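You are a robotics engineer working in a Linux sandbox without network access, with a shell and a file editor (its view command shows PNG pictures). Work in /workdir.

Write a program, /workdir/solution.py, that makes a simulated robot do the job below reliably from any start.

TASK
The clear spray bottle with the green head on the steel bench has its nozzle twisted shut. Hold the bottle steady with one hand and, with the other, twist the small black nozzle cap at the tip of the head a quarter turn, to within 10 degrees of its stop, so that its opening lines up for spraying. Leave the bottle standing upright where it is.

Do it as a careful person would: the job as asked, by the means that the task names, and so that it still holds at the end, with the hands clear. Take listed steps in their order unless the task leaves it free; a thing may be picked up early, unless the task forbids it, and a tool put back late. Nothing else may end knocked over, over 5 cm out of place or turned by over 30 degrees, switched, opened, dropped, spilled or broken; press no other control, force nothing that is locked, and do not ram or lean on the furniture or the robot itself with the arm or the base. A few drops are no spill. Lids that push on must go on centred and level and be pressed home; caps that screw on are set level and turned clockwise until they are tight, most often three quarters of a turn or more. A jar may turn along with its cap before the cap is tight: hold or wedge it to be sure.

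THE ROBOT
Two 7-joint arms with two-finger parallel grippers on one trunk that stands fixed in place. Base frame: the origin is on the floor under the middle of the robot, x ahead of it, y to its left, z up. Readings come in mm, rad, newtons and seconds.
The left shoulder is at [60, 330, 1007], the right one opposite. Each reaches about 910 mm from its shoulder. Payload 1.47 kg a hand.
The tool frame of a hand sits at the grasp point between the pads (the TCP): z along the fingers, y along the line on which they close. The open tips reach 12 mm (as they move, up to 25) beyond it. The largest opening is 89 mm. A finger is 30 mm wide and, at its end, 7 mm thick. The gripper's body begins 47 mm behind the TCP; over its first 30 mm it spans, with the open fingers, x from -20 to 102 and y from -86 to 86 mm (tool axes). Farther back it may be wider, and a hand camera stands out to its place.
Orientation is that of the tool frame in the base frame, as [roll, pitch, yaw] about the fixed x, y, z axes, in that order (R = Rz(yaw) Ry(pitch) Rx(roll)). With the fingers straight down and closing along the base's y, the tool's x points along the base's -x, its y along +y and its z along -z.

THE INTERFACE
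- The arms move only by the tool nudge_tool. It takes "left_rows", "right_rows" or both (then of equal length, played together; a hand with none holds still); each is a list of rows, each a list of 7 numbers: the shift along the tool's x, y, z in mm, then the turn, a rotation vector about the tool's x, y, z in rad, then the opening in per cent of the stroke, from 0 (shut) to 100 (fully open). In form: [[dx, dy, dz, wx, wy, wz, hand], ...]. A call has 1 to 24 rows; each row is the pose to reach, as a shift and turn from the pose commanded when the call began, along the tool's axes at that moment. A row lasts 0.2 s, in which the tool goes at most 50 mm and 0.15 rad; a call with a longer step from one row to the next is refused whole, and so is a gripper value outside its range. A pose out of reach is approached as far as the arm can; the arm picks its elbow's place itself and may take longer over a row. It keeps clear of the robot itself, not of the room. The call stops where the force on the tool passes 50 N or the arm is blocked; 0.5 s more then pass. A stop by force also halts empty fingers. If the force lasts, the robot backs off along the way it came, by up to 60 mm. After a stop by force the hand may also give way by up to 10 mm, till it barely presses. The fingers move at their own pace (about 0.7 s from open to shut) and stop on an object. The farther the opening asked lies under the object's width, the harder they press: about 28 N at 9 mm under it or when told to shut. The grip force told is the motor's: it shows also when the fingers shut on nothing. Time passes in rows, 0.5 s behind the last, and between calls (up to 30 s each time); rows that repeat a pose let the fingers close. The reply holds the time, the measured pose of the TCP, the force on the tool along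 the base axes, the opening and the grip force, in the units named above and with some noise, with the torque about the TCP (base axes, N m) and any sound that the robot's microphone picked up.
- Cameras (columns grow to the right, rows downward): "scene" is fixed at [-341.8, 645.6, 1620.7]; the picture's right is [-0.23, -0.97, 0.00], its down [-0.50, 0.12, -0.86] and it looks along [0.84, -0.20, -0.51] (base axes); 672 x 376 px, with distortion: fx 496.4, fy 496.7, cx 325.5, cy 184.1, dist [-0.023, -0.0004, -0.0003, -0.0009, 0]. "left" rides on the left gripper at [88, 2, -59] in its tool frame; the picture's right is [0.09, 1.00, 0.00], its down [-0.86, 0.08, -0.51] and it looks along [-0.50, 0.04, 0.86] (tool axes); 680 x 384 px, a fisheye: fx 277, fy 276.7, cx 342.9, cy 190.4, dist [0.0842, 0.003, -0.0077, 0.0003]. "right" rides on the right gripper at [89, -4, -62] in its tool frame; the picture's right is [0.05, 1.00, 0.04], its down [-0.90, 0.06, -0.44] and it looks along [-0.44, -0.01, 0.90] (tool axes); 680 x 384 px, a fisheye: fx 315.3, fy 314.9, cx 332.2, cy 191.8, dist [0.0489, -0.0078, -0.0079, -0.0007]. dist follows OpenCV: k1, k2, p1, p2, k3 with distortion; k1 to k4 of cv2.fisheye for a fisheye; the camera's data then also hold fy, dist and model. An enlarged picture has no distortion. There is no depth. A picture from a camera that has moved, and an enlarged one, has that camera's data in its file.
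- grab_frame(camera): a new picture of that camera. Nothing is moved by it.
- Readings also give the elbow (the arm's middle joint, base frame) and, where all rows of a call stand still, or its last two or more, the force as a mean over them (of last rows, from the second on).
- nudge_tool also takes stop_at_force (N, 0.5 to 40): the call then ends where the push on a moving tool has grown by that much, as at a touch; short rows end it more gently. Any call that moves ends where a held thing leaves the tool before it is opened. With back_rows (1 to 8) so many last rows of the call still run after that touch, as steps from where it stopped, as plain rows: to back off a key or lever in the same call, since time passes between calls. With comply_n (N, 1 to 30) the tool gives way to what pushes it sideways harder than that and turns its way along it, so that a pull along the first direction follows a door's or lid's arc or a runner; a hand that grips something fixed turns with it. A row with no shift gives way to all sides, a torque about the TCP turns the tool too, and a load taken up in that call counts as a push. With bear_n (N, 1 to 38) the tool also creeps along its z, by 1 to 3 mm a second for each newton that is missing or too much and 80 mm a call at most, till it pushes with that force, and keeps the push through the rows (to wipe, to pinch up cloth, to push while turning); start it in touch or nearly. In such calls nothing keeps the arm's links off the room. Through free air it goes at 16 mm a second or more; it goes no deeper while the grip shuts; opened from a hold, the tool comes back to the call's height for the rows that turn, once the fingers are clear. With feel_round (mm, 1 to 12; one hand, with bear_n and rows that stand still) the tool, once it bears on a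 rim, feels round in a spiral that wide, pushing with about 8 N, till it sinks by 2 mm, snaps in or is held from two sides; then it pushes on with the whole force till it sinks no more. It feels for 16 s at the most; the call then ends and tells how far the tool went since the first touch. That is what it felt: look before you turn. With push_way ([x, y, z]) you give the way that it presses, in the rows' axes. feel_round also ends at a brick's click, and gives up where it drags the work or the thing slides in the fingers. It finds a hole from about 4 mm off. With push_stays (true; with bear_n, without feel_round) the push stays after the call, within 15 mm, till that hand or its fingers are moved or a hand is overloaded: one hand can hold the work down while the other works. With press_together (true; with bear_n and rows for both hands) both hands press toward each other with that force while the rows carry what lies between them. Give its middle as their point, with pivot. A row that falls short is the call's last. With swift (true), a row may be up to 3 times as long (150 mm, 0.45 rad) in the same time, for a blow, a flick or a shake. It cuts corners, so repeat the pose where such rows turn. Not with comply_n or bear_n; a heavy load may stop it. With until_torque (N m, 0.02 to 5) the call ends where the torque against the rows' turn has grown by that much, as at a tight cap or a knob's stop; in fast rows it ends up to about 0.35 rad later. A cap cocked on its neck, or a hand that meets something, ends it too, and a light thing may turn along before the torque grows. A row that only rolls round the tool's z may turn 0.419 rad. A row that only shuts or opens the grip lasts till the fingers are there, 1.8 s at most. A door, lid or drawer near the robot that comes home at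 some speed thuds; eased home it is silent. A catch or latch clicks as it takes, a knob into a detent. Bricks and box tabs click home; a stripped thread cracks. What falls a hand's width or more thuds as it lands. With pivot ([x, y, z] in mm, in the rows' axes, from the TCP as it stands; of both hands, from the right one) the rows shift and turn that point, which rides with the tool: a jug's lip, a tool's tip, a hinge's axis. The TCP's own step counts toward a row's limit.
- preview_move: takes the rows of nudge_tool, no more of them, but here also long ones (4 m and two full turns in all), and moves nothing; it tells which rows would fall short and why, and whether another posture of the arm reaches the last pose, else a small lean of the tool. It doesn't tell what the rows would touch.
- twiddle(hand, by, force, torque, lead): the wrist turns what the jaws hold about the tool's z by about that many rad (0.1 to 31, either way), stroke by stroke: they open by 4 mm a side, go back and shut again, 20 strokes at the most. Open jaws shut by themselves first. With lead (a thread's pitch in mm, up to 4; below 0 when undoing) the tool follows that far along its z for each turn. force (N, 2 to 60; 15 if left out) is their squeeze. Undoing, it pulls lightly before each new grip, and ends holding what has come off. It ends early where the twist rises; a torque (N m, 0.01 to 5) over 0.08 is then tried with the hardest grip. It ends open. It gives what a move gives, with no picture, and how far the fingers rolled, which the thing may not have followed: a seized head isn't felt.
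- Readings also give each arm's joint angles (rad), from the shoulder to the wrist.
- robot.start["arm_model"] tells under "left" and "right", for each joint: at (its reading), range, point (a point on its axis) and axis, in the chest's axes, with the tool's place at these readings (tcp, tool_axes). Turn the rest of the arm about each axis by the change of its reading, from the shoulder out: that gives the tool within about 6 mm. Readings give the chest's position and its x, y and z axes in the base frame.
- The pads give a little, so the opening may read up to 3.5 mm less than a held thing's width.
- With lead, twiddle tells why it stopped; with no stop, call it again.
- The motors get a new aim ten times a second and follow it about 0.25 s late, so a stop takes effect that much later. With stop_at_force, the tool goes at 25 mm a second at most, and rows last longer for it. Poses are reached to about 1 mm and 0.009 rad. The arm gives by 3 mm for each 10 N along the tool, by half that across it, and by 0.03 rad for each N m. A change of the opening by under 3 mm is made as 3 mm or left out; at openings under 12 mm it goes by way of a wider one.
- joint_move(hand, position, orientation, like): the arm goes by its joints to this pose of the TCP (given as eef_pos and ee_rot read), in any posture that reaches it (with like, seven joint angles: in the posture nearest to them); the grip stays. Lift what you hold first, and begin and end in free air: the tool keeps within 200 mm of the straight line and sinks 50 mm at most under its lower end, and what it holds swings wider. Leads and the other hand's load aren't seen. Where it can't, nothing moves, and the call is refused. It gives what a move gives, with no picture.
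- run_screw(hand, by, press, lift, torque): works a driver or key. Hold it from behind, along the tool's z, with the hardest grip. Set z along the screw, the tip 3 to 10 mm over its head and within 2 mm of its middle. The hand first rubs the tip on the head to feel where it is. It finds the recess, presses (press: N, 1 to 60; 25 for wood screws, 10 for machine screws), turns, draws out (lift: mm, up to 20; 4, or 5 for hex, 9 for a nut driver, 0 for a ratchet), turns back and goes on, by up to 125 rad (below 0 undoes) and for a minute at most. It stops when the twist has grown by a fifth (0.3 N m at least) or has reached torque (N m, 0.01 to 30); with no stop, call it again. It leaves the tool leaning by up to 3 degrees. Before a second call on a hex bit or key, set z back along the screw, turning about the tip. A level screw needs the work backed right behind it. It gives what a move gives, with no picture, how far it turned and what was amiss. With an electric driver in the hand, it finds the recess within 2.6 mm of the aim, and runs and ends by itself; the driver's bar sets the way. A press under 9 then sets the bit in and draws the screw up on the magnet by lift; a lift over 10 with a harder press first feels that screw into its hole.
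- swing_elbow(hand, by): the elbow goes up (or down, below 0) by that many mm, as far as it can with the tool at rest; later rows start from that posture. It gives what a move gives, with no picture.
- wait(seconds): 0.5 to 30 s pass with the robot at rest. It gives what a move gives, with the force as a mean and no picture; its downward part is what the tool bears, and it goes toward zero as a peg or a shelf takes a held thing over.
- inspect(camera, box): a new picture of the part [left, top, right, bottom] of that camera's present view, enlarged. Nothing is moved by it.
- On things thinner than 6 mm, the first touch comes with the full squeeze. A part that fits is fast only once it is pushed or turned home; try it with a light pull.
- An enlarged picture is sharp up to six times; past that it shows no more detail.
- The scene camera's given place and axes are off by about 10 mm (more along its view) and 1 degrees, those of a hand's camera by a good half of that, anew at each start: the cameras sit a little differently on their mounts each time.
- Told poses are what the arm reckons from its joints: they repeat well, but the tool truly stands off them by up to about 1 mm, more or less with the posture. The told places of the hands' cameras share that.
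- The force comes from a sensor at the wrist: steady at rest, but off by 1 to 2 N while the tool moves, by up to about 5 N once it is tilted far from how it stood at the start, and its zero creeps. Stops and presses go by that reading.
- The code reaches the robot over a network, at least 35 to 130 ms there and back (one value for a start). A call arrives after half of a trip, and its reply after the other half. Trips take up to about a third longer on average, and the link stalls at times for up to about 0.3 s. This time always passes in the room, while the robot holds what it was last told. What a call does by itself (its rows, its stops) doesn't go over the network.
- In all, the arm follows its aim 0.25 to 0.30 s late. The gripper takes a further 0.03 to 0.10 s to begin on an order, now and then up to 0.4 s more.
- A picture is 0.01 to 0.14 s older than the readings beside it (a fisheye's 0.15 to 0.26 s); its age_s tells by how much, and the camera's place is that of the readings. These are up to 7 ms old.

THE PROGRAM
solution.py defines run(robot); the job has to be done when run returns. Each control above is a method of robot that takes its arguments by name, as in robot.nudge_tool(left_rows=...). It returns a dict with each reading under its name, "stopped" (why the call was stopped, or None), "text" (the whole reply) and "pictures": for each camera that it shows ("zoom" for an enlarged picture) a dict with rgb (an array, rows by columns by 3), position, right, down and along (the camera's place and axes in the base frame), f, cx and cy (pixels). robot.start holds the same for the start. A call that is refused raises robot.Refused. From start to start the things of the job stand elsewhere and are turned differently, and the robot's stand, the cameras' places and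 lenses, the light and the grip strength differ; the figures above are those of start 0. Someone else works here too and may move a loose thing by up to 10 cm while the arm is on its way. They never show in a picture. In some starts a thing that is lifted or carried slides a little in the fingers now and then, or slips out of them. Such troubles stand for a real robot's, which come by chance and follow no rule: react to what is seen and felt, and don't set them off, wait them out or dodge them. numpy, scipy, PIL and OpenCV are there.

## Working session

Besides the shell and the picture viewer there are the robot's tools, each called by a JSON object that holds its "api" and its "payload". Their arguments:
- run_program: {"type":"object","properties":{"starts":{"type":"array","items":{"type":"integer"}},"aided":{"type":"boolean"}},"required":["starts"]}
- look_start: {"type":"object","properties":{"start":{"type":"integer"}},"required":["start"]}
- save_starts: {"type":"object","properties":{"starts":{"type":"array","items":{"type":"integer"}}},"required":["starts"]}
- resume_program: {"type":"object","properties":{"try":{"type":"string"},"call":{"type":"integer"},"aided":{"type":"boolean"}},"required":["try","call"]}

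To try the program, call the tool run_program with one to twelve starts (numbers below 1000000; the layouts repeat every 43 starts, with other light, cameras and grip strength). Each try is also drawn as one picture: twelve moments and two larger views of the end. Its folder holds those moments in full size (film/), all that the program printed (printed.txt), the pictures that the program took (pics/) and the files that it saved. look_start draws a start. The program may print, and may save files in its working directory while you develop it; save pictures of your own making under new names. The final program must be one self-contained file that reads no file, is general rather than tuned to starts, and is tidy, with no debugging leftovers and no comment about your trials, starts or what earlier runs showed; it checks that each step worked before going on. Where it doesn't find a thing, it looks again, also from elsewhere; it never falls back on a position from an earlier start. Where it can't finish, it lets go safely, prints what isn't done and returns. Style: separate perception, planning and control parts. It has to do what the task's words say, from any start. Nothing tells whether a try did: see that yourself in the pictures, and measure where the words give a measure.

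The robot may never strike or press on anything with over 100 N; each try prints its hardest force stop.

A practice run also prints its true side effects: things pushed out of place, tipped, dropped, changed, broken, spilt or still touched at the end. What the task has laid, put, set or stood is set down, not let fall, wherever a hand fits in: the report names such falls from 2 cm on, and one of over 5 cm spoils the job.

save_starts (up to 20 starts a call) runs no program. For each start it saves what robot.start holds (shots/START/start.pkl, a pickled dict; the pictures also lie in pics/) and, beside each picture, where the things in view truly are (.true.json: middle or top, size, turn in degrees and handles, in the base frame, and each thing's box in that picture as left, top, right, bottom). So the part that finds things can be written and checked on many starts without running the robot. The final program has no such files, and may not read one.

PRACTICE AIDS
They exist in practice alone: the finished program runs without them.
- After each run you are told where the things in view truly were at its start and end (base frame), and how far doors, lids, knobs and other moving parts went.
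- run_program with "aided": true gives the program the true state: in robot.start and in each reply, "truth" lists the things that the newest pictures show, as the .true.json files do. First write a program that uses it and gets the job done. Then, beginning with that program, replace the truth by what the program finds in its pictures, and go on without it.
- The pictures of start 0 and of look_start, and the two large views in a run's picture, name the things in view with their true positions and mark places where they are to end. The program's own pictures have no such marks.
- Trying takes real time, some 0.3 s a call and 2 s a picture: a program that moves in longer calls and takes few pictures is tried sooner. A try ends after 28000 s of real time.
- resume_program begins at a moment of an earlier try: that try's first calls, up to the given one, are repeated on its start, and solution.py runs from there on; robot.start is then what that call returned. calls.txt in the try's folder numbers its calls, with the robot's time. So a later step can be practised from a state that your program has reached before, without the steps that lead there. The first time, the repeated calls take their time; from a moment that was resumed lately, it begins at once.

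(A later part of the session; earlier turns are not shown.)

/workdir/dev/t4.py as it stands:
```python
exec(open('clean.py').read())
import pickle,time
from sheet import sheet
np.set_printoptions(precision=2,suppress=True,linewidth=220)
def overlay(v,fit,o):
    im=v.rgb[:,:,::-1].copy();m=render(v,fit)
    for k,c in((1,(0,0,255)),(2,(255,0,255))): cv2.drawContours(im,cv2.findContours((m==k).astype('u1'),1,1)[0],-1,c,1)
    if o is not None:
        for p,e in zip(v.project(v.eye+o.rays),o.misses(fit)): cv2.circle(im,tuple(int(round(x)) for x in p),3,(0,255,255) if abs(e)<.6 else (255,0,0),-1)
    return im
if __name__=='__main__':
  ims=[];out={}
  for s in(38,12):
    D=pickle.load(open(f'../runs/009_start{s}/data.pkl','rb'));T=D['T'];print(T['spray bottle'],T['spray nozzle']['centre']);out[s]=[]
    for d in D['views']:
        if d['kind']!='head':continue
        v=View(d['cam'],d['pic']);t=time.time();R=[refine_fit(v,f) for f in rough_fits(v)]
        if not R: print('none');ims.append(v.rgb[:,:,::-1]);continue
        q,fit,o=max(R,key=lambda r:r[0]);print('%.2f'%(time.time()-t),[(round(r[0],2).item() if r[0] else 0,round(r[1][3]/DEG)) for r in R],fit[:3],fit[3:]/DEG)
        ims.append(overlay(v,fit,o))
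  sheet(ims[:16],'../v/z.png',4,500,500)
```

```bash
cd /workdir/dev && cat p_ctl.py
```

```text
# ---------------------------------------------------------------------------------------------
# Control
# ---------------------------------------------------------------------------------------------

STROKE = 88.8
ROW_SHIFT, ROW_TURN, MOST_ROWS = 40.0, 0.1, 24
CAP_OPENING = 32.0
TURN_LIFT, CARRY_LIFT = 3.0, 16.0
SEARCH_SPOTS = [(650, 0, 1130), (500, 750, 1130), (500, -750, 1130), (800, 200, 1100), (600, -250, 1100)]


def paced(poses, pace):
    """The way through these poses, cut into rows of even length."""
    efforts = [max(np.array(apart(*pair)) / [ROW_SHIFT, ROW_TURN]) / pace + 1e-6 for pair in zip(poses, poses[1:])]
    knots = np.r_[0, np.cumsum(efforts)]
    return interpolate(poses, knots, np.linspace(0, knots[-1], int(knots[-1]) + 2)[1:])


class Hands:
    """Moves the hands, and keeps the newest readings."""

    def __init__(self, robot):
        self.robot, self.reading = robot, robot.start
        self.grips = dict.fromkeys(HANDS, 100.0)

    def pose(self, hand):
        return tool_pose(self.reading, hand)

    def postures(self):
        return {hand: np.array(self.reading[f"{hand}_joint angles"]) for hand in HANDS}

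    def opening(self, hand):
        return self.reading[f"{hand}_opening"]

    def squeeze(self, hand):
        return self.reading[f"{hand}_gripper_force"]

    def load(self, hand):
        return -self.reading[f"{hand}_contact_force"][2]

    def settle(self):
        self.reading = self.robot.wait(seconds=0.5)

    def rows(self, hand, poses):
        steps = np.linalg.inv(self.pose(hand)) @ np.array(poses)
        rows = np.column_stack([steps[:, :3, 3], turn_vector(steps[:, :3, :3]), [self.grips[hand]] * len(steps)])
        return {f"{hand}_rows": rows.tolist()}

    def follow(self, hand, poses, pace=1.0, **limits):
        poses = paced([self.pose(hand), *poses], pace)
        for first in range(0, len(poses), MOST_ROWS):
            part = poses[first:first + MOST_ROWS]
            rows = self.rows(hand, part)
            if "fall short" in self.robot.preview_move(**rows)["text"]:
                raise Trouble(f"the {hand} hand cannot go the planned way")
            self.reading = self.robot.nudge_tool(**rows, **limits)
            if self.reading["stopped"] or not alike(self.pose(hand), part[-1], 12, 0.08):
                raise Trouble(f"the {hand} hand was held up")

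    def lower(self, hand, height):
        """Sinks to this height, or till what the hand holds stands on something."""
        begin = self.pose(hand)
        poses = paced([begin, raised(begin, height - begin[2, 3])], pace=0.03)
        self.reading = self.robot.nudge_tool(**self.rows(hand, poses), stop_at_force=3.5)

    def swing_elbow(self, hand, height):
        self.reading = self.robot.swing_elbow(hand=hand, by=float(height - self.reading[f"{hand}_elbow"][2]))
        if self.reading["stopped"]:
            raise Trouble(f"the {hand} elbow was held up")

    def grip(self, hand, opening):
        self.grips[hand] = float(np.clip(100 * opening / STROKE, 0, 100))
        self.reading = self.robot.nudge_tool(**self.rows(hand, [self.pose(hand)] * 3))

    def roll(self, hand, angle, step, torque):
        """Rolls about the tool's z by this angle, or till so much torque resists; tells whether it did resist."""
        begin, rolled = self.pose(hand), 0.0
        calls = int(np.ceil(angle / step / MOST_ROWS))
        for aim in np.linspace(0, angle, max(calls, 0) + 1)[1:]:
            poses = [advanced(begin, roll=roll) for roll in np.arange(aim, rolled, -step)[MOST_ROWS - 1::-1]]
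            self.reading = self.robot.nudge_tool(**self.rows(hand, poses), until_torque=torque)
            rolled = roll_between(begin, self.pose(hand))
            if "torque" in (self.reading["stopped"] or ""):
                return True
            if self.reading["stopped"] or rolled < aim - 0.08:
                raise Trouble(f"the {hand} wrist was held up")
        return False


@dataclass
class Hold:
    """The hand on the bottle: the load it read while empty, where it took hold, where it is to take the bottle."""
    hand: str
    empty_load: float
    taken: np.ndarray
    aim: np.ndarray


class Job:
    """The steps of the job. For a hand that is at the bottle, exits holds the poses by which it backs out."""

    def __init__(self, robot):
        self.eyes, self.tracker, self.hands = Eyes(robot), Tracker(), Hands(robot)
        self.arms = {hand: Arm(robot.start, hand) for hand in HANDS}
        self.troubles = (Trouble, robot.Refused, np.linalg.LinAlgError)
        self.exits, self.bumps = {hand: [] for hand in HANDS}, []
        self.hold, self.home, self.carried, self.twisted = None, None, False, 0.0

    @property
    def bottle(self):
        return self.tracker.bottle

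    def planner(self):
        return Planner(self.arms, self.hands.postures(), self.bottle, self.bumps)

    def retry(self, step, recover, tries):
        for attempt in range(1, tries + 1):
            try:
                if attempt > 1:
                    recover()
                return step()
            except self.troubles as trouble:
                if attempt == tries:
                    raise
                print(f"Trying again: {trouble}.")

    # Finding the bottle

    def look(self, camera, anywhere=False):
        """Follows the bottle with this camera; tells whether it shows the head."""
        sighting = self.eyes.sight(camera, None if anywhere else self.bottle)
        return sighting is not None and self.tracker.follow(sighting)

    def look_at_held(self, camera):
        """As look, for a bottle that cannot have moved."""
        sighting = self.eyes.sight(camera, self.bottle)
        return sighting is not None and self.tracker.join(sighting)

    def aim_camera(self, hand, bottle):
        """Takes the hand well back and points its camera at the head from a new angle, if it can."""
        mount = self.eyes.mounts[hand]
        poses = viewpoints(hand, mount, bottle.point(0, 0, 0), self.planner().balls[OTHER[hand]])
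        courses = [[pose] for pose in poses
                   if abs(roll_between(self.hands.pose(hand) @ mount, pose @ mount)) > 45 * DEG]

        def go_there():
            for route in self.planner().with_bottle(bottle).through(hand, courses, variety=6)[:1]:
                self.travel(route)

        self.retry(go_there, self.hands.settle, 3)
        self.hands.settle()

    def search(self):
        for spot in SEARCH_SPOTS:
            for hand in HANDS:
                self.aim_camera(hand, Bottle(pose_of(spot, np.eye(3)), 1.0))
            for camera in CAMERAS:
                if self.look(camera, anywhere=True):
                    for other in set(HANDS) - {camera}:
                        self.look(other)
                    return
        raise Trouble("the spray bottle is nowhere to be seen")

    def survey(self):
        """Measures the bottle's place from new viewpoints, till the pictures agree on it closely."""
        seen = self.bottle is not None
        for allowed_doubt, cameras in ((4.5, 2), (5.5, 2), (7, 2), (9, 1), (12, 1)):
            if not seen:
                self.search()
            seen = 0
            for hand in HANDS:
                self.aim_camera(hand, self.bottle)
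                seen += self.look(hand)
            if seen >= cameras and len(self.tracker.sightings) >= 2 and self.tracker.belief.doubt < allowed_doubt:
                return
        raise Trouble("the pictures do not agree on the bottle's place")

    def keep_watch(self, planned, hand, tolerance=20, may_hide=False):
        """Makes sure that the bottle still stands where this hand is heading; gives the correction for the plan."""
        self.hands.settle()
        if not (any(self.look(camera) for camera in (OTHER[hand], hand, "scene")) or may_hide):
            raise Trouble("the bottle is out of sight")
        if not alike(planned.stand, self.bottle.stand, tolerance, 5 * DEG):
            raise Trouble("the bottle has moved")
        return self.bottle.stand @ np.linalg.inv(planned.stand)

    # Moving about

    def travel(self, route, watch=None):
        """Goes to the beginning of the route's course; calls watch each time the bottle is much nearer."""
        for poses, elbow_height, posture in route.stretches:
            rings = np.digitize(self.bottle.distances(poses[:, :3, 3]), (170, 230)) if watch else [0]
            for part in np.split(poses, np.flatnonzero(np.diff(rings) < 0) + 1):
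                if watch:
                    watch()
                self.hands.follow(route.hand, part)
            if elbow_height is not None:
                self.hands.swing_elbow(route.hand, elbow_height)
            if np.abs(self.hands.postures()[route.hand] - posture).max() > 0.4:
                raise Trouble(f"the {route.hand} arm took another posture than planned")

    def feel_along(self, hand, poses):
        """Follows the poses gently, and notes it if something is in the way."""
        try:
            self.hands.follow(hand, poses, pace=0.4, stop_at_force=5)
        finally:
            if self.hands.reading["stopped"]:
                self.bumps.append(self.hands.pose(hand))

    def let_go(self, hand, opening=STROKE):
        """Opens the hand and backs it out the way it came in."""
        if self.exits[hand]:
            self.hands.grip(hand, self.hands.opening(hand) + 12)
            self.hands.grip(hand, opening)
            self.tracker.note_move(doubt=5)
        while self.exits[hand]:
            self.hands.follow(hand, [self.exits[hand].pop(0)], pace=0.5)

    def back_out(self):
        self.leave_cap()
        self.turn_back()
        self.leave_bottle()

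    # Holding the bottle

    def take_hold(self, routes):
        """Grips the bottle's body by the first of the routes."""
        if not routes:
            raise Trouble("no hand can get to the bottle")
        route, planned = routes[0], self.bottle
        hand, (far, near, grasp, aim) = route.hand, route.course
        move = aim @ np.linalg.inv(grasp)
        self.travel(route, watch=lambda: self.keep_watch(planned, hand))
        self.exits[hand] = [far]
        near = self.keep_watch(planned, hand) @ near
        self.feel_along(hand, [near])
        self.exits[hand] = [near, far]
        grasp = self.keep_watch(planned, hand) @ grasp
        self.feel_along(hand, [advanced(grasp, -70), grasp])
        self.keep_watch(self.bottle, hand, tolerance=8, may_hide=True)
        if not self.carried:
            self.home = self.bottle
        empty_load = self.hands.load(hand)
        for extra in (16, 6, -4, -8, -12):
            if self.hands.squeeze(hand) < 12:
                self.hands.grip(hand, BODY_THICKNESS * self.bottle.scale + extra)
        self.tracker.note_move(doubt=5)
        self.check_hold(hand)
        return Hold(hand, empty_load, self.hands.pose(hand), move @ self.hands.pose(hand))

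    def check_hold(self, hand):
        if self.hands.squeeze(hand) < 6 or abs(self.hands.opening(hand) - BODY_THICKNESS * self.bottle.scale) > 8:
            raise Trouble("the bottle does not sit in the grip")

    def lift_over(self, hold, end):
        """Takes the bottle clear of the bench in short steps, till it is over its aim or slips in the fingers."""
        begin, width = self.hands.pose(hold.hand), self.hands.opening(hold.hand)
        for pose in (begin, *paced([begin, end], pace=0.5)):
            self.hands.follow(hold.hand, [raised(pose, CARRY_LIFT)], pace=0.2)
            if self.hands.load(hold.hand) < hold.empty_load + 1 or self.hands.opening(hold.hand) < width - 2:
                raise Trouble("the bottle slipped in the fingers")

    def carry(self, hold, end):
        """Takes the hand with the bottle to this pose; the bottle is set down even if it does not get there."""
        hand, begin = hold.hand, self.hands.pose(hold.hand)
        if alike(begin, end, 5, 3 * DEG):
            return
        self.check_hold(hand)
        self.carried = True
        try:
            if apart(begin, end)[0] > 2 * HOLD_SHORT:
                self.lift_over(hold, end)
            else:
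                self.hands.follow(hand, [raised(begin, TURN_LIFT)], pace=0.03)
                self.hands.follow(hand, [raised(end, TURN_LIFT)], pace=0.3)
        finally:
            self.hands.lower(hand, begin[2, 3])
            move = self.hands.pose(hand) @ np.linalg.inv(begin)
            self.exits[hand] = [move @ pose for pose in self.exits[hand]]
            before, after = self.bottle.stand, move @ self.bottle.stand
            self.tracker.note_move(8, (after - before)[:2, 3], roll_between(before, after))
        self.check_hold(hand)

    def move_bottle(self, placed):
        """Takes the bottle to this place and leaves it there."""
        hold = self.take_hold(self.planner().moves(placed))
        self.carry(hold, hold.aim)
        self.let_go(hold.hand)
        self.survey()

    def hold_for_twist(self):
        """Holds the bottle so that the other hand can get to the cap; only if none can, the bottle is fetched."""
        routes = self.planner().holds()
        if not routes:
            bench = BareBench([self.eyes.frame(camera) for camera in CAMERAS], self.bottle)
            self.move_bottle(self.planner().workplace(bench.is_clear))
            routes = self.planner().holds()
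        self.hold = self.take_hold(routes)
        self.carry(self.hold, self.hold.aim)

    # Twisting the cap

    def face_cap(self, hand):
        """Brings the hand before the cap and measures the cap from there; gives the pose in which to grip it."""
        self.look_at_held(hand)
        routes = self.planner().through(hand, twist_courses(self.bottle))
        if not routes:
            raise Trouble(f"the {hand} hand cannot get to the cap")
        course, planned = routes[0].course, self.bottle
        self.hands.grip(hand, CAP_OPENING)
        self.travel(routes[0])
        seen = 0
        for pose in course[:3]:
            self.hands.follow(hand, [pose])
            self.hands.settle()
            seen += self.look_at_held(hand)
        if seen < 2:
            raise Trouble("the cap is not seen clearly")
        grasp = cap_pose(self.bottle) @ np.linalg.inv(cap_pose(planned)) @ course[3]
        self.hands.follow(hand, [advanced(grasp, -20)], pace=0.4)
        return grasp

    def turn_to_stop(self, hand):
        """Turns the gripped cap till it resists for good; tells whether that is after a quarter turn."""
        for _ in range(5):
            begin = self.hands.pose(hand)
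            try:
                resisted = (self.hands.roll(hand, 82 * DEG - self.twisted, step=0.04, torque=0.25)
                            or self.hands.roll(hand, 16 * DEG, step=0.012, torque=0.12))
            finally:
                gained = roll_between(begin, self.hands.pose(hand))
                self.twisted += gained
                self.exits[hand] = [advanced(self.hands.pose(hand), -40)]
            if not resisted:
                raise Trouble("the cap met no stop")
            if self.twisted > 88 * DEG or gained < 5 * DEG:
                break
        return self.twisted > 82 * DEG

    def twist_cap(self, hand):
        """Grips the cap and twists it open. Fingers that miss it go deeper; those that catch the head, less deep."""
        grasp = self.face_cap(hand)
        for _ in range(4):
            self.check_hold(OTHER[hand])
            self.exits[hand] = [advanced(grasp, -40)]
            self.hands.follow(hand, [grasp], pace=0.1, stop_at_force=4)
            self.hands.grip(hand, 0)
            excess = self.hands.opening(hand) - CAP_WIDTH * self.bottle.scale
            if abs(excess) < 2 and self.turn_to_stop(hand):
                return
            self.hands.grip(hand, CAP_OPENING)
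            grasp = advanced(self.hands.pose(hand), 4 if excess <= -2 else -3)
        raise Trouble("the fingers cannot turn the cap")

    # The steps of the job

    def open_nozzle(self):
        def attempt():
            self.survey()
            self.hold_for_twist()
            self.retry(lambda: self.twist_cap(OTHER[self.hold.hand]), self.leave_cap, 2)

        self.retry(attempt, self.back_out, 10)

    def leave_cap(self):
        if self.hold:
            self.let_go(OTHER[self.hold.hand], CAP_OPENING)
            self.aim_camera(OTHER[self.hold.hand], self.bottle)
            self.hands.grip(OTHER[self.hold.hand], STROKE)

    def turn_back(self):
        hold, self.hold = self.hold, None
        if hold:
            self.carry(hold, hold.taken)

    def leave_bottle(self):
        for hand in HANDS:
            if self.exits[hand]:
                self.let_go(hand)
                self.aim_camera(hand, self.bottle)

    def put_back(self):
        def attempt():
            self.turn_back()
            self.leave_bottle()
            self.survey()
            for _ in range(2):
                if not alike(self.bottle.stand, self.home.stand, 12, 8 * DEG):
                    self.move_bottle(self.home)

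        if self.carried:
            self.retry(attempt, self.hands.settle, 10)

    def check_bottle(self):
        if self.home:
            seen = [self.look(hand) for hand in HANDS]
            at_home = alike(self.bottle.stand, self.home.stand, 25, 15 * DEG)
            if not (any(seen) and at_home and self.bottle.lean < 5 * DEG):
                raise Trouble("the last pictures do not show it there")


def run(robot):
    job = Job(robot)
    steps = [(job.open_nozzle, "twisting the nozzle open"),
             (job.leave_cap, "taking the hand off the cap"),
             (job.put_back, "putting the bottle back"),
             (job.leave_bottle, "taking the hand off the bottle"),
             (job.check_bottle, "leaving the bottle upright in its place")]
    for step, name in steps:
        try:
            step()
        except job.troubles as trouble:
            print(f"Not done: {name} ({trouble}).")
```

```bash
cd /workdir/dev && cat p_perc.py && cat p_dbg.py && cat lv.py
```

```text
# ---------------------------------------------------------------------------------------------
# Perception
# ---------------------------------------------------------------------------------------------

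# The bottle's model at relative size 1.
NOZZLE_HEIGHT = 270.0
CAP_WIDTH = 15.2
BODY_THICKNESS = 40.0
HEAD_FRONT = 43.2
BODY_TO_NOZZLE = 123.7 * DEG

GREEN, BLACK = 1, 2


@dataclass
class Bottle:
    """The head's pose (x along the nozzle, origin on the bottle's axis) and the bottle's relative size."""
    head: np.ndarray
    scale: float

    def point(self, x, y, z):
        """The place of a point of the model."""
        return self.head[:3, 3] + self.head[:3, :3] @ [x, y, z] * self.scale

    @property
    def foot(self):
        return self.head[:3, 3] - NOZZLE_HEIGHT * self.scale * UP

    @property
    def heading(self):
        return np.arctan2(self.head[1, 0], self.head[0, 0])

    @property
    def stand(self):
        """The bottle's pose on the floor plan."""
        return pose_of(self.head[:3, 3] * [1, 1, 0], rotation(self.heading * UP))

    @property
    def lean(self):
        return np.arccos(min(1.0, self.head[2, 2]))

    def distances(self, points):
        """How far the points are from the bottle's axis."""
        return cdist(points, np.linspace(self.foot, self.head[:3, 3], 12)).min(1)

    def shifted(self, shift, turn):
        return replace(self, head=pose_of(self.head[:3, 3] + shift, rotation(turn * UP) @ self.head[:3, :3]))


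class Prism:
    """A side profile (x, z; anticlockwise), drawn out along y and padded by a rounding radius."""

    def __init__(self, profile, half_width, rounding):
        self.rounding = rounding
        ring = np.insert(np.array(profile, float), 1, 0.0, axis=1)
        across = np.array([0.0, 1.0, 0.0])
        self.sides = np.array([ring - half_width * across, ring + half_width * across])
        normals = np.cross(across, unit(np.roll(ring, -1, axis=0) - ring))
        edges = []
        for i, normal in enumerate(normals):
            for side, outward in zip(self.sides, (-across, across)):
                edges.append((side[i], side[(i + 1) % len(ring)], normal, outward))
            if np.cross(normals[i - 1], normal)[1] < 0:
                edges.append((*self.sides[:, i], normal, normals[i - 1]))
        samples = []
        for a, b, *faces in edges:
            count = max(1, round(np.linalg.norm(b - a) / 2.5))
            samples += [(a + (b - a) * (k + 0.5) / count, unit(b - a), *faces) for k in range(count)]
        self.samples = np.array(samples)

    def rim(self, eye):
        """The outline as seen from eye: points, their edges' ways, the ways out, how squarely their faces show."""
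        points, ways, first, second = self.samples.transpose(1, 0, 2)
        sight = unit(points - eye)
        facing = -np.sum([first * sight, second * sight], 2)
        seen = (facing.prod(0) < 0) & (np.abs((ways * sight).sum(1)) < 0.97)
        outward = unit(np.cross(sight, ways))
        sign = np.sign((outward * (first + second)).sum(1))[:, None]
        return points[seen], (sign * ways)[seen], (sign * outward)[seen], facing.max(0)[seen]

    def draw(self, mask, project, pixels_per_mm, value):
        near, far = (np.round(16 * project(side)).astype(np.int32) for side in self.sides)
        walls = [np.array([near[i - 1], near[i], far[i], far[i - 1]]) for i in range(len(near))]
        faces = [near, far] + walls
        for face in faces:
            cv2.fillPoly(mask, [face], value, shift=4)
        thickness = max(1, int(2 * self.rounding * pixels_per_mm))
        cv2.polylines(mask, faces, True, value, thickness, shift=4)


SHROUD = Prism([(41.4, 5.8), (-6.3, 5.7), (-22.8, -3.1), (-29.7, -12.6), (-11.3, -15.4), (-9.9, -25.8),
                (10.2, -25.6), (22.5, -14.7), (41.4, -7.3)], 8.8, 1.75)
CAP = Prism([(54.6, 5.9), (44.8, 5.9), (44.8, -5.9), (54.6, -5.9)], 5.9, 1.6)
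TRIGGER = Prism([(32, -15), (23, -19), (26, -21), (29, -32), (39, -50), (41, -49), (34, -28)], 5.0, 1.0)
COLLAR = Prism([(10, -32), (-10, -32), (-10, -48), (10, -48)], 10.0, 4.0)


class View:
    """A picture with its camera's geometry."""

    def __init__(self, camera, picture):
        self.camera = camera
        self.rgb = np.ascontiguousarray(picture["rgb"], np.uint8)
        self.eye = np.array(picture["position"], float)
        self.axes = np.column_stack([picture[name] for name in ("right", "down", "along")])
        self.focal = np.array([picture["f"], picture.get("fy", picture["f"])])
        self.centre = np.array([picture["cx"], picture["cy"]])
        angles = np.linspace(0, 1.4, 2000)
        if picture.get("model") == "fisheye":
            radii = angles * np.polyval([*picture["dist"][::-1], 1], angles ** 2)
        else:
            radii = np.tan(angles)
        self.lens = angles, radii

    def repeats(self, other):
        return np.linalg.norm(self.eye - other.eye) < 10 and np.abs(self.axes - other.axes).max() < 0.1

    def project(self, points):
        local = (points - self.eye) @ self.axes
        aside = np.linalg.norm(local[..., :2], axis=-1, keepdims=True) + 1e-9
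        radius = np.interp(np.arctan2(aside, local[..., 2:]), *self.lens)
        return self.centre + self.focal * radius * local[..., :2] / aside

    def rays(self, pixels):
        flat = (pixels - self.centre) / self.focal
        radius = np.linalg.norm(flat, axis=-1, keepdims=True) + 1e-9
        angle = np.interp(radius, *self.lens[::-1])
        return np.concatenate([np.sin(angle) * flat / radius, np.cos(angle)], -1) @ self.axes.T


def greenness(rgb):
    """How much each pixel has of the head's blue-green, nearly whatever the light on it."""
    red, green, blue = np.moveaxis(rgb.astype(np.float32), -1, 0)
    lead = np.minimum(np.minimum(green - red, 3 * (green - blue) + 0.5 * (green - red)), 3 * (blue - red))
    return lead / np.sqrt(green + red + 20)


def green_patches(rgb, threshold, least):
    """Masks of the blue-green patches of at least so many pixels, the largest first."""
    mask = (cv2.GaussianBlur(greenness(rgb), (0, 0), 0.8) > threshold).astype(np.uint8)
    _, labels, stats, _ = cv2.connectedComponentsWithStats(mask)
    areas = stats[1:, cv2.CC_STAT_AREA]
    return [labels == i + 1 for i in np.argsort(-areas) if areas[i] >= least]


def centroid(mask):
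    moments = cv2.moments(mask.astype(np.uint8), True)
    return np.array([moments["m10"], moments["m01"]]) / max(moments["m00"], 1)


def head_axes(fit):
    """The head's axes for a fit [x, y, z, heading, lean about x, lean about y]."""
    return rotation([fit[4], fit[5], 0]) @ rotation(fit[3] * UP)


def render(view, fit, shrink=1, dark_on_top=False):
    """The head as the view would show it, in GREEN and BLACK on a ground of 0."""
    axes = head_axes(fit)
    eye = (view.eye - fit[:3]) @ axes
    mask = np.zeros(view.rgb[::shrink, ::shrink].shape[:2], np.uint8)
    in_front = [(COLLAR, eye[2] < -28), (TRIGGER, eye[0] > 2 * eye[2] + 60), (CAP, eye[0] > 43)]
    layers = [(part, BLACK) for part, ahead in in_front if not ahead] + [(SHROUD, GREEN)]
    layers += [(part, BLACK) for part, ahead in in_front if ahead or dark_on_top]
    for part, value in layers:
        part.draw(mask, lambda points: view.project(points @ axes.T + fit[:3]) / shrink,
                  view.focal[0] / np.linalg.norm(eye) / shrink, value)
    return mask


def rough_fits(view, shrink=3):
    """Poses of the head whose green part covers one of the picture's green patches, the best first."""
    small = cv2.blur(view.rgb, (shrink, shrink))[::shrink, ::shrink]
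    patches = []
    for threshold in (3.0, 4.5, 1.8):
        for patch in green_patches(small, threshold, 120)[:2]:
            if all((patch & known).sum() < 0.9 * (patch | known).sum() for known in patches):
                patches.append(patch)
    found = []
    for patch in patches:
        way, scored = view.rays(centroid(patch) * shrink), []
        place = view.eye + way * view.focal[0] / shrink * np.sqrt(1800 / patch.sum())
        for heading in np.arange(-10, 360, 10) * DEG:
            green = render(view, np.r_[place, heading, 0, 0], shrink) == GREEN
            if not green.any():
                break
            distance = np.linalg.norm(place - view.eye) * np.sqrt(green.sum() / patch.sum())
            aim = unit(place - view.eye) + way - view.rays(centroid(green) * shrink)
            place = view.eye + unit(aim) * max(distance, 90)
            fit = np.r_[place, heading, 0, 0]
            green = render(view, fit, shrink) == GREEN
            scored.append(((green & patch).sum() / (green | patch).sum(), fit))
        scored = scored[1:]
        found += [item for i, item in enumerate(scored)
                  if item[0] >= max(0.65, scored[i - 1][0], scored[(i + 1) % len(scored)][0])]
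    return [fit for _, fit in sorted(found, key=lambda item: -item[0])[:4]]


@dataclass
class Outline:
    """Rays that graze the head, each with the rounded edge of the model that it grazes."""
    view: View
    rays: np.ndarray
    points: np.ndarray
    ways: np.ndarray
    radii: np.ndarray
    expected: int

    def misses(self, fit, scale=1.0, mount=np.zeros(6)):
        """How far each ray passes outside its edge, if the camera is off by mount (shift, turn)."""
        axes = head_axes(fit)
        eye = (self.view.eye + self.view.axes @ mount[:3] - fit[:3]) @ axes / scale
        rays = self.rays @ rotation(self.view.axes @ mount[3:]).T @ axes
        return ((eye - self.points) * unit(np.cross(rays, self.ways))).sum(1) - self.radii


def trace_outline(view, fit, reach):
    """Finds the colour steps that lie within reach of the outline that the fit predicts."""
    axes = head_axes(fit)
    eye = (view.eye - fit[:3]) @ axes
    drawn = render(view, fit, dark_on_top=True)
    colours = np.sqrt(cv2.GaussianBlur(view.rgb.astype(np.float32), (0, 0), 1.0))
    steps = np.arange(-reach, reach + 0.01, 0.1)
    found, expected = [], 0

    def pixels_of(points):
        return view.project(points @ axes.T + fit[:3]).astype(np.float32)

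    for part in (SHROUD, CAP):
        points, ways, outward, facing = part.rim(eye)
        beyond = pixels_of(points + (part.rounding + 1.5) * outward)[None]
        free = cv2.remap(drawn, beyond, None, cv2.INTER_NEAREST, borderValue=BLACK)[0] == 0
        if not free.any():
            continue
        points, ways, outward = points[free], ways[free], outward[free]
        lines = pixels_of(points[:, None] + (part.rounding + steps)[:, None] * outward[:, None])
        profiles = cv2.remap(colours, lines, None, cv2.INTER_LINEAR, borderMode=cv2.BORDER_REPLICATE)
        slopes = np.linalg.norm(gaussian_filter1d(profiles, 2.5, axis=1, order=1), axis=2)
        if part is SHROUD:
            # The green ends at the outline, except on faces seen so flat that they mirror the room.
            fading = -gaussian_filter1d(greenness(profiles ** 2), 2.5, axis=1, order=1)
            slopes = np.maximum(fading, slopes * (facing[free, None] < 0.35))
        best = np.argmax(slopes * (1 - 0.5 * (steps / reach) ** 2), axis=1)
        index = np.flatnonzero(slopes[np.arange(len(best)), best] > 0.13)
        found.append((view.rays(lines[index, best[index]]), points[index], ways[index],
                      np.full(len(index), part.rounding)))
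        expected += len(points)
    if sum(len(rays) for rays, *_ in found) < 20:
        return None
    return Outline(view, *(np.concatenate(column) for column in zip(*found)), expected)


def refine_fit(view, fit):
    """Draws a rough fit onto the picture's edges; gives the share of the outline met, the fit, the outline."""
    for reach in (6.0, 4.0, 2.5, 1.5):
        outline = trace_outline(view, fit, reach) if np.linalg.norm(fit[:3] - view.eye) > 80 else None
        if outline is None:
            return 0.0, fit, None
        fit = least_squares(lambda x: np.r_[outline.misses(x), x[4:] / (2 * DEG)], fit, loss="soft_l1",
                            f_scale=reach / 8, x_scale=[1, 1, 1, DEG, DEG, DEG], max_nfev=15).x
    return (np.abs(outline.misses(fit)) < 0.6).sum() / outline.expected, fit, outline


# DEBUG
import pickle, time
np.set_printoptions(precision=2, suppress=True, linewidth=220)
import builtins
_f = open('dbg.txt', 'w')
def print(*a):
    builtins.print(*a, file=_f, flush=True)
    if str(a[0])[:1].isupper(): builtins.print(*a)
LOG = {'views': [], 'frames': []}
TRUTH = {}
def truth_text(b):
    if 'spray nozzle' not in TRUTH: return ''
    n = TRUTH['spray nozzle']; t = TRUTH.get('spray bottle', {})
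    return 'ERR %s true hd %.0f tilt %s now %s' % ((b.point(49.5, 0, 0) - n['centre']) @ b.head[:3, :3], (t.get('yaw', 0) + 123.7 + 180) % 360 - 180, t.get('tilt'), n['now'])
class Spy:
    def __init__(s, r): s.r = r; s.start = r.start; s.Refused = r.Refused
    def __getattr__(s, n):
        def f(**k):
            r = getattr(s.r, n)(**k); T = r.get('truth')
            if n == 'preview_move' and 'fall short' in r['text']: print('PREVIEW', r['text'][:700], [s.last[h + '_joint angles'] for h in HANDS]); LOG.setdefault('previews', []).append((k, r['text'], {a: b for a, b in s.last.items() if a != 'pictures'}))
            if 'left_joint angles' in r: s.last = r
            if T:
                for t in (T['things'] if isinstance(T, dict) else T): TRUTH[t['name']] = t
            return r
        return f
_find_head = find_head
def find_head(view, expected):
    r = _find_head(view, expected)
    LOG['views'].append(dict(cam=view.camera, view={k: (cv2.imencode('.png', v)[1] if k == 'rgb' else v) for k, v in view.__dict__.items() if k != 'lens'}, exp=expected and (expected.head, expected.scale), fit=r and r.fit, tag=LOG.get('tag'), truth=dict(TRUTH)))
    print('   view', len(LOG['views']) - 1, view.camera, 'd%.0f' % np.linalg.norm(r.fit[:3] - view.eye) if r else 'NONE', r and 'share %.2f hd %.1f' % ((np.abs(r.outline.misses(r.fit)) < .6).sum() / r.outline.expected, r.fit[3] / DEG))
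    return r
_given = Belief.given
def given(self, ss):
    B, m = _given(self, ss); b = B.bottle
    print('   locate n%d' % len(ss), b.head[:3, 3], 'hd %.1f lean %.1f s %.3f misfit %.1f sd %.1f' % (b.heading / DEG, b.lean / DEG, b.scale, m, np.sqrt(np.trace(B.covariance[:3, :3]))), truth_text(b))
    return B, m
Belief.given = given
def _wrap(cls, name, after):
    f = getattr(cls, name)
    def g(self, *a, **k):
        t = time.process_time()
        if cls is Job: LOG['tag'] = name; print('>', name, *([(h and round(h), q) for _, h, q in a[0].stretches] if name == 'travel' else []))
        r = f(self, *a, **k); after(self, a, r, time.process_time() - t); return r
    setattr(cls, name, g)
def _st(name):
    def after(self, a, r, dt):
        h = a[0]; R = self.reading
        print('  ', name, h, 't', R['time_s'], R[h + '_eef_pos'], 'F', R[h + '_contact_force'], 'Fo', R[OTHER[h] + '_contact_force'], 'tw %.2f' % (self.pose(h)[:3, 2] @ R[h + '_wrist_torque']), 'op', R[h + '_opening'], R[h + '_gripper_force'], (R['stopped'] or '')[:70], 'q', np.array(R[h + '_joint angles']), 'err %.1f %.3f' % apart(self.pose(h), a[1][-1]) if name == 'follow' else '')
    return after
for n in ('follow', 'grip', 'roll', 'swing_elbow', 'lower'): _wrap(Hands, n, _st(n))
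_wrap(Job, 'travel', lambda s, a, r, dt: print('  TRAVEL', a[0].hand, 'cost %.2f' % a[0].cost, s.hands.postures()[a[0].hand], 'dev %.2f' % np.abs(s.hands.postures()[a[0].hand] - a[0].posture).max()))
for n in ('survey', 'take_hold', 'face_cap', 'twist_cap', 'carry', 'let_go', 'move_bottle', 'leave_cap', 'leave_bottle', 'check_bottle'): _wrap(Job, n, lambda *a: None)
_wrap(Planner, 'holds', lambda s, a, r, dt: print('  HOLDS %.1fs' % dt, [(x.hand, round(float(x.cost), 2), 'dip %.0f up %d turn %.0f' % (np.arcsin(-x.course[0][2, 2]) / DEG, x.course[0][2, 0] > 0, apart(*x.course[2:])[1] / DEG)) for x in r[:2]]))
_wrap(Planner, 'workplace', lambda s, a, r, dt: print('  WORKPLACE %.1fs' % dt, r.head[:3, 3], r.heading / DEG))
_wrap(Job, 'turn_to_stop', lambda s, a, r, dt: print('TWISTED %.1f' % (s.twisted / DEG), r))
_wrap(Tracker, 'note_move', lambda s, a, r, dt: (print('   forget'), LOG.setdefault('forgets', []).append(len(LOG['views']))))
_wrap(BareBench, '__init__', lambda s, a, r, dt: LOG['frames'].append(([f.__dict__ for f in a[0]], a[1].head, a[1].scale)))
_run = run
def run(robot):
    try: _run(Spy(robot))
    finally: pickle.dump(LOG, open('log.pkl', 'wb'))
exec(open('t4.py').read().split("if __name__")[0])
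def load(run):
    L=pickle.load(open(f'../runs/{run}/log.pkl','rb'))
    for d in L['views']:
        v=View.__new__(View);v.__dict__.update(d['view']);v.rgb=cv2.imdecode(v.rgb,1);a=np.linspace(0,1.4,2000);v.lens=(a,np.tan(a));d['v']=v
        d['expb']=d['exp'] and Bottle(*d['exp'])
    return L
def tb(d):
    T=d['truth'];b=T['spray bottle'];n=np.array(T['spray nozzle']['centre']);s=(n[2]-b['foot_top_z'][0])/270;R=rotation((b['yaw']+123.7)*DEG*UP)
    return Bottle(pose_of(n-R[:,0]*49.5*s,R),s)
def tfit(d):
    B=tb(d);v=d['v'];return np.r_[v.eye+(B.head[:3,3]-v.eye)/B.scale,B.heading,0,0]
if __name__=='__main__':
    import sys
    ims=[]
    for a in sys.argv[1:]:
        run,i=a.split(':');d=load(run)['views'][int(i)];v=d['v']
        R=[refine_fit(v,f) for f in rough_fits(v)+([tfit(d)] if d.get('truth') else [])]
        print(a,v.rgb.shape,[(round(float(r[0]),2),round(r[1][3]/DEG),round(np.linalg.norm(r[1][:3]-v.eye))) for r in R],np.linalg.norm(tfit(d)[:3]-v.eye) if d.get('truth') else '')
        if not R: ims.append(v.rgb[...,::-1]);continue
        q,fit,o=max(R,key=lambda r:r[0]);ims.append(overlay(v,fit,o))
        if d.get('truth'): ims.append(overlay(v,*R[-1][1:]))
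    sheet(ims,'../v/z.png',4 if len(ims)>4 else 2,*((480,480) if len(ims)>4 else (700,700)))
```

```bash
cd /workdir && head -c 9000 runs/029_start1040/dbg.txt; ls runs | sed 's/_start.*//' | sort | uniq -c
```

```text
> survey
> travel (None, array([ 0.44, -0.46, -0.4 ,  1.42,  0.53,  2.05, -2.43])) (None, array([ 0.43, -0.51, -0.74,  1.72,  1.02,  1.99, -2.38])) (None, array([ 0.24, -0.53, -0.97,  2.04,  1.21,  1.82, -2.17]))
   follow left t 2.7 [304.9, 240.7, 1357.6] F [-1.9, -0.8, -0.9] Fo [0.4, 0.1, 0.3] tw -0.00 op 89.0 0.1  q [ 0.45 -0.46 -0.4   1.42  0.53  2.05 -2.44] err 0.8 0.006
   follow left t 4.8 [329.2, 290.3, 1372.0] F [-3.1, -1.2, -0.6] Fo [0.2, 0.3, 0.6] tw -0.01 op 89.0 0.1  q [ 0.44 -0.53 -0.74  1.72  1.    1.97 -2.37] err 0.9 0.007
   follow left t 7.1 [379.1, 419.2, 1316.7] F [-3.6, 0.5, -0.4] Fo [0.2, -0.1, 0.4] tw 0.01 op 89.0 0.1  q [ 0.25 -0.53 -0.97  2.04  1.21  1.81 -2.17] err 0.8 0.003
  TRAVEL left cost 0.08 [ 0.25 -0.53 -0.97  2.04  1.21  1.81 -2.17] dev 0.01
> travel (None, array([ 0.6 , -0.3 , -0.16,  1.4 ,  0.33,  1.89, -2.32])) (None, array([ 0.51, -0.52, -0.31,  1.78,  0.64,  1.51, -2.28])) (None, array([ 0.36, -0.73, -0.49,  2.15,  0.97,  1.19, -2.21]))
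   follow right t 10.5 [337.5, -120.0, 1307.2] F [0.3, 0.7, -0.1] Fo [-3.4, 0.3, -0.6] tw 0.01 op 89.0 0.0  q [ 0.6  -0.3  -0.16  1.4   0.33  1.89 -2.32] err 0.7 0.003
   follow right t 12.4 [379.8, -152.5, 1321.3] F [0.6, 0.4, -0.4] Fo [-3.6, 0.4, -0.4] tw 0.01 op 89.0 0.1  q [ 0.51 -0.52 -0.31  1.78  0.64  1.51 -2.28] err 0.3 0.003
   follow right t 14.7 [426.7, -267.3, 1315.1] F [0.3, 0.0, 0.0] Fo [-3.4, 0.2, -0.8] tw -0.00 op 89.0 0.1  q [ 0.36 -0.74 -0.5   2.16  0.96  1.18 -2.22] err 0.7 0.008
  TRAVEL right cost 0.08 [ 0.36 -0.74 -0.5   2.16  0.96  1.18 -2.22] dev 0.01
   view 0 left NONE None
   view 1 left NONE None
   view 2 right d332 share 0.93 hd 116.2
   locate n1 [ 544.61  -51.45 1225.95] hd 116.1 lean 0.0 s 1.030 misfit 1.5 sd 23.3 ERR [-17.41  22.81  16.94] true hd 116 tilt 0 now 0.0
   view 3 left d475 share 0.74 hd 113.2
   locate n2 [ 546.17  -45.37 1224.98] hd 114.0 lean 0.9 s 1.077 misfit 13.3 sd 9.7 ERR [-11.16  16.56  14.98] true hd 116 tilt 0 now 0.0
> travel (None, array([ 0.35, -0.42, -0.8 ,  1.91,  1.13,  1.74, -2.28])) (None, array([ 0.47, -0.35, -0.61,  1.82,  1.16,  1.67, -2.27])) (None, array([ 0.52, -0.35, -0.38,  1.66,  0.92,  1.46, -2.47]))
   follow left t 19.1 [429.6, 325.8, 1311.2] F [-3.0, -0.2, -0.7] Fo [-0.1, -0.3, 0.3] tw 0.00 op 89.0 0.1  q [ 0.35 -0.42 -0.8   1.92  1.13  1.74 -2.28] err 0.8 0.007
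   follow left t 20.6 [436.2, 199.3, 1336.6] F [-3.5, 0.1, -0.1] Fo [-0.1, 0.1, 0.2] tw -0.02 op 89.0 0.0  q [ 0.47 -0.35 -0.61  1.81  1.15  1.67 -2.27] err 0.6 0.008
   follow left t 22.6 [436.9, 121.8, 1361.7] F [-2.7, -0.1, -1.3] Fo [0.1, 0.4, 0.2] tw 0.01 op 89.0 0.0  q [ 0.52 -0.35 -0.38  1.66  0.93  1.46 -2.47] err 0.7 0.008
  TRAVEL left cost 0.04 [ 0.52 -0.35 -0.38  1.66  0.93  1.46 -2.47] dev 0.00
   view 4 left d316 share 0.98 hd 116.3
   locate n3 [ 559.45  -29.42 1227.86] hd 116.7 lean 0.1 s 1.083 misfit 37.5 sd 5.7 ERR [-1.49  0.36 18.9 ] true hd 116 tilt 0 now 0.0
> travel (None, array([ 0.46, -0.57, -0.44,  1.93,  0.8 ,  1.25, -2.39])) (None, array([ 0.5 , -0.45, -0.38,  1.7 ,  0.65,  1.33, -2.44])) (None, array([ 0.54, -0.33, -0.31,  1.48,  0.54,  1.43, -2.45]))
   follow right t 26.2 [447.8, -219.6, 1326.4] F [0.0, -0.1, 0.2] Fo [-2.7, -0.5, -1.0] tw 0.01 op 89.0 0.1  q [ 0.47 -0.57 -0.45  1.93  0.79  1.25 -2.39] err 0.6 0.003
   follow right t 27.5 [454.0, -190.8, 1355.5] F [0.1, 0.0, 0.1] Fo [-2.7, -0.2, -0.9] tw 0.00 op 89.0 0.0  q [ 0.51 -0.45 -0.39  1.69  0.64  1.34 -2.43] err 0.6 0.003
   follow right t 28.8 [450.5, -145.1, 1379.7] F [0.3, 0.3, 0.4] Fo [-3.0, -0.4, -1.0] tw -0.01 op 89.0 0.0  q [ 0.55 -0.33 -0.31  1.48  0.53  1.42 -2.45] err 0.7 0.004
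  TRAVEL right cost 0.04 [ 0.55 -0.33 -0.31  1.48  0.53  1.42 -2.45] dev 0.01
   view 5 right d282 share 1.00 hd 116.0
   locate n4 [ 556.53  -31.54 1213.67] hd 118.8 lean 0.9 s 1.104 misfit 105.8 sd 2.5 ERR [-0.83  5.92  5.55] true hd 116 tilt 0 now 0.0
   locate n1 [ 546.53  -23.86 1226.95] hd 116.9 lean 0.0 s 1.083 misfit 1.0 sd 6.2 ERR [ 9.3   9.56 17.93] true hd 116 tilt 0 now 0.0
   locate n1 [ 546.53  -23.86 1226.95] hd 116.9 lean 0.0 s 1.083 misfit 1.0 sd 6.2 ERR [ 9.3   9.56 17.93] true hd 116 tilt 0 now 0.0
> travel (None, array([ 0.39, -0.36, -0.64,  1.75,  0.93,  1.6 , -2.48])) (None, array([ 0.38, -0.43, -0.84,  1.89,  1.15,  1.78, -2.33])) (None, array([ 0.42, -0.48, -1.1 ,  2.02,  1.31,  1.97, -2.21]))
   follow left t 32.4 [464.0, 281.1, 1315.1] F [-2.9, -0.6, -0.9] Fo [-0.1, 0.2, 0.0] tw 0.00 op 89.0 0.1  q [ 0.39 -0.36 -0.65  1.75  0.93  1.59 -2.48] err 0.4 0.002
   follow left t 34.0 [417.4, 333.7, 1328.9] F [-3.3, -0.3, -1.0] Fo [-0.1, 0.3, -0.1] tw 0.00 op 89.0 0.1  q [ 0.38 -0.44 -0.84  1.89  1.15  1.77 -2.33] err 0.7 0.004
   follow left t 35.5 [373.8, 401.2, 1327.6] F [-3.3, -0.2, 0.0] Fo [-0.1, 0.3, 0.1] tw 0.01 op 89.0 0.1  q [ 0.42 -0.48 -1.1   2.02  1.31  1.97 -2.21] err 0.8 0.005
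  TRAVEL left cost 0.05 [ 0.42 -0.48 -1.1   2.02  1.31  1.97 -2.21] dev 0.01
   view 6 left NONE None
> travel (None, array([ 0.52, -0.47, -0.24,  1.7 ,  0.63,  1.27, -2.2 ])) (None, array([ 0.45, -0.63, -0.16,  1.94,  0.76,  1.06, -1.95])) (None, array([ 0.34, -0.77, -0.11,  2.18,  0.85,  0.85, -1.78]))
   follow right t 38.8 [426.6, -123.5, 1373.8] F [0.0, 0.2, 0.3] Fo [-3.7, -0.2, -0.3] tw -0.01 op 89.0 0.1  q [ 0.52 -0.46 -0.24  1.69  0.63  1.27 -2.19] err 0.3 0.005
   follow right t 40.4 [408.6, -123.9, 1371.6] F [0.1, 0.1, 0.2] Fo [-3.7, 0.0, -0.3] tw -0.00 op 89.0 0.0  q [ 0.45 -0.64 -0.16  1.94  0.75  1.06 -1.94] err 0.8 0.006
   follow right t 41.8 [420.5, -156.6, 1336.7] F [0.0, 0.4, 0.3] Fo [-3.7, -0.1, 0.0] tw -0.01 op 89.0 0.0  q [ 0.35 -0.77 -0.12  2.19  0.85  0.84 -1.79] err 1.0 0.008
  TRAVEL right cost 0.05 [ 0.35 -0.77 -0.12  2.19  0.85  0.84 -1.79] dev 0.01
   view 7 right d282 share 1.00 hd 115.6
   locate n2 [ 553.6   -32.53 1216.16] hd 115.8 lean 0.1 s 1.065 misfit 58.9 sd 3.0 ERR [-2.66  6.08  7.09] true hd 116 tilt 0 now 0.0
   locate n1 [ 560.83  -31.47 1227.73] hd 116.6 lean 0.2 s 1.089 misfit 2.2 sd 5.2 ERR [-3.74 -0.05 18.57] true hd 116 tilt 0 now 0.0
   locate n1 [ 560.83  -31.47 1227.73] hd 116.6 lean 0.2 s 1.089 misfit 2.2 sd 5.2 ERR [-3.74 -0.05 18.57] true hd 116 tilt 0 now 0.0
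> travel (None, array([ 0.09, -0.66, -0.83,  2.15,  1.31,  1.77, -1.62])) (None, array([-0.21, -0.84, -0.51,  2.28,  1.23,  1.63, -0.79])) (None, array([-0.53, -1.07, -0.29,  2.44,  1.27,  1.33, -0.41]))
   follow left t 45.7 [346.7, 406.2, 1347.4] F [-3.3, 0.3, -0.9] Fo [0.0, 0.5, -0.2] tw 0.01 op 89.0 0.0  q [ 0.09 -0.66 -0.83  2.16  1.31  1.77 -1.62] err 0.7 0.004
   follow left t 47.9 [326.4, 354.9, 1337.4] F [-2.5, 0.8, -1.0] Fo [-0.1, 0.3, 0.0] tw 0.01 op 89.0 0.1  q [-0.2  -0.84 -0.52  2.29  1.22  1.63 -0.78] err 0.4 0.004
   follow left t 49.6 [326.3, 372.9, 1343.8] F [-1.9, 1.3, -1.6] Fo [-0.1, 0.2, -0.1] tw -0.01 op 89.0 0.0  q [-0.53 -1.07 -0.29  2.44  1.28  1.33 -0.41] err 0.7 0.003
  TRAVEL left cost 0.10 [-0.53 -1.07 -0.29  2.44  1.28  1.33 -0.41] dev 0.00
   view 8 left NONE None
> travel (None, array([ 0.36, -0.9 , -0.08,  2.3 ,  0.87,  0.77, -1.86])) (None, array([ 0.3 , -1.01, -0.17,  2.46,  1.13,  0.67, -1.57])) (None, array([ 0.26, -1.12, -0.15,  2.59,  1.3 ,  0.61, -1.35]))
   follow right t 52.6 [390.4, -151.8, 1329.6] F [0.1, 0.1, 0.3] Fo [-1.7, 1.6, -2.0] tw 0.02 op 89.0 0.1  q [ 0.34 -0.9  -0.07  2.31  0.89  0.77 -1.87] err 0.7 0.006
   follow right t 54.6 [399.9, -213.0, 1319.8] F [0.2, 0.0, 0.0] Fo [-2.2, 1.3, -1.6] tw 0.01 op 89.0 0.1  q [ 0.29 -1.   -0.16  2.46  1.13  0.68 -1.56] err 0.5 0.005
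   follow right t 56.1 [388.1, -230.9, 1301.7] F [-0.2, 0.2, -0.1] Fo [-2.1, 1.4, -1.7] tw -0.00 op 89.0 0.1  q [ 0.24 -1.11 -0.15  2.59  1.31  0.63 -1.36] err 0.5 0.007
  TRAVEL right cost 0.05 [ 0.24 -1.11 -0.15  2.59  1.31  0.63 -1.36] dev 0.02
   view 9 right d331 share 0.91 hd 116.0
   locate n2 [ 564.1   -28.45 1208.99] hd 116.2 lean 0.0 s 1.094 misfit 66.9 sd 3.2 ERR [-2.15 -4.71  0.02] true hd 116 tilt 0 now 0.0
   locate n1 [ 560.12  -47.97 1226.46] hd 114.9 lean 0.6 s 1.078 misfit 4.0 sd 6.2 ERR [-19.06   5.79  16.69] true hd 116 tilt 0 now 0.0
   locate n1 [ 560.12  -47.97 1226.46] hd 114.9 lean 0.6 s 1.078 misfit 4.0 sd 6.2 ERR [-19.06   5.79  16.69] true hd 116 tilt 0 now 0.0
> travel (None, array([-0.48, -0.99, -0.07,  2.44,  1.59,  1.06, -0.69])) (None, array([-0.44, -0.97,  0.19,  2.42,  1.66,  0.96, -0.9 ])) (None, array([-0.4 , -1.16,  0.45,  2.45,  1.79,  0.86, -1.3 ]))
   follow left t 59.4 [399.6, 339.7, 1365.4] F [-1.7, 1.4, -1.3] Fo [0.3, 0.9, 0.0] tw -0.00 op 89.0 0.0  q [-0.49 -0.98 -0.07  2.44  1.59  1.07 -0.69] err 1.4 0.003
   follow left t 60.9 [431.6, 233.3, 1343.0] F [-2.1, 1.5, -2.0] Fo [-0.5, 0.5, 0.2] tw 0.00 op 89.0 0.1  q [-0.45 -0.98  0.2   2.42  1.67  0.96 -0.89] err 1.1 0.008
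   follow left t 62.8 [393.5, 109.4, 1330.0] F [-1.5, 1.9, -1.7] Fo [0.0, 0.2, 0.2] tw -0.00 op 89.0 0.1  q [-0.4  -1.16  0.45  2.46  1.8   0.86 -1.3 ] err 1.4 0.005
  TRAVEL left cost 0.06 [-0.4  -1.16  0.45  2.46      1 002
      4 005
      1 006
      1 007
      1 008
      2 009
      1 010
      1 011
      2 012
      2 013
      6 014
      1 015
      6 016
      2 017
     12 018
      1 019
     12 020
     12 021
     10 022
     12 023
      1 024
      1 025
     12 026
     12 027
     12 028
      1 029
```

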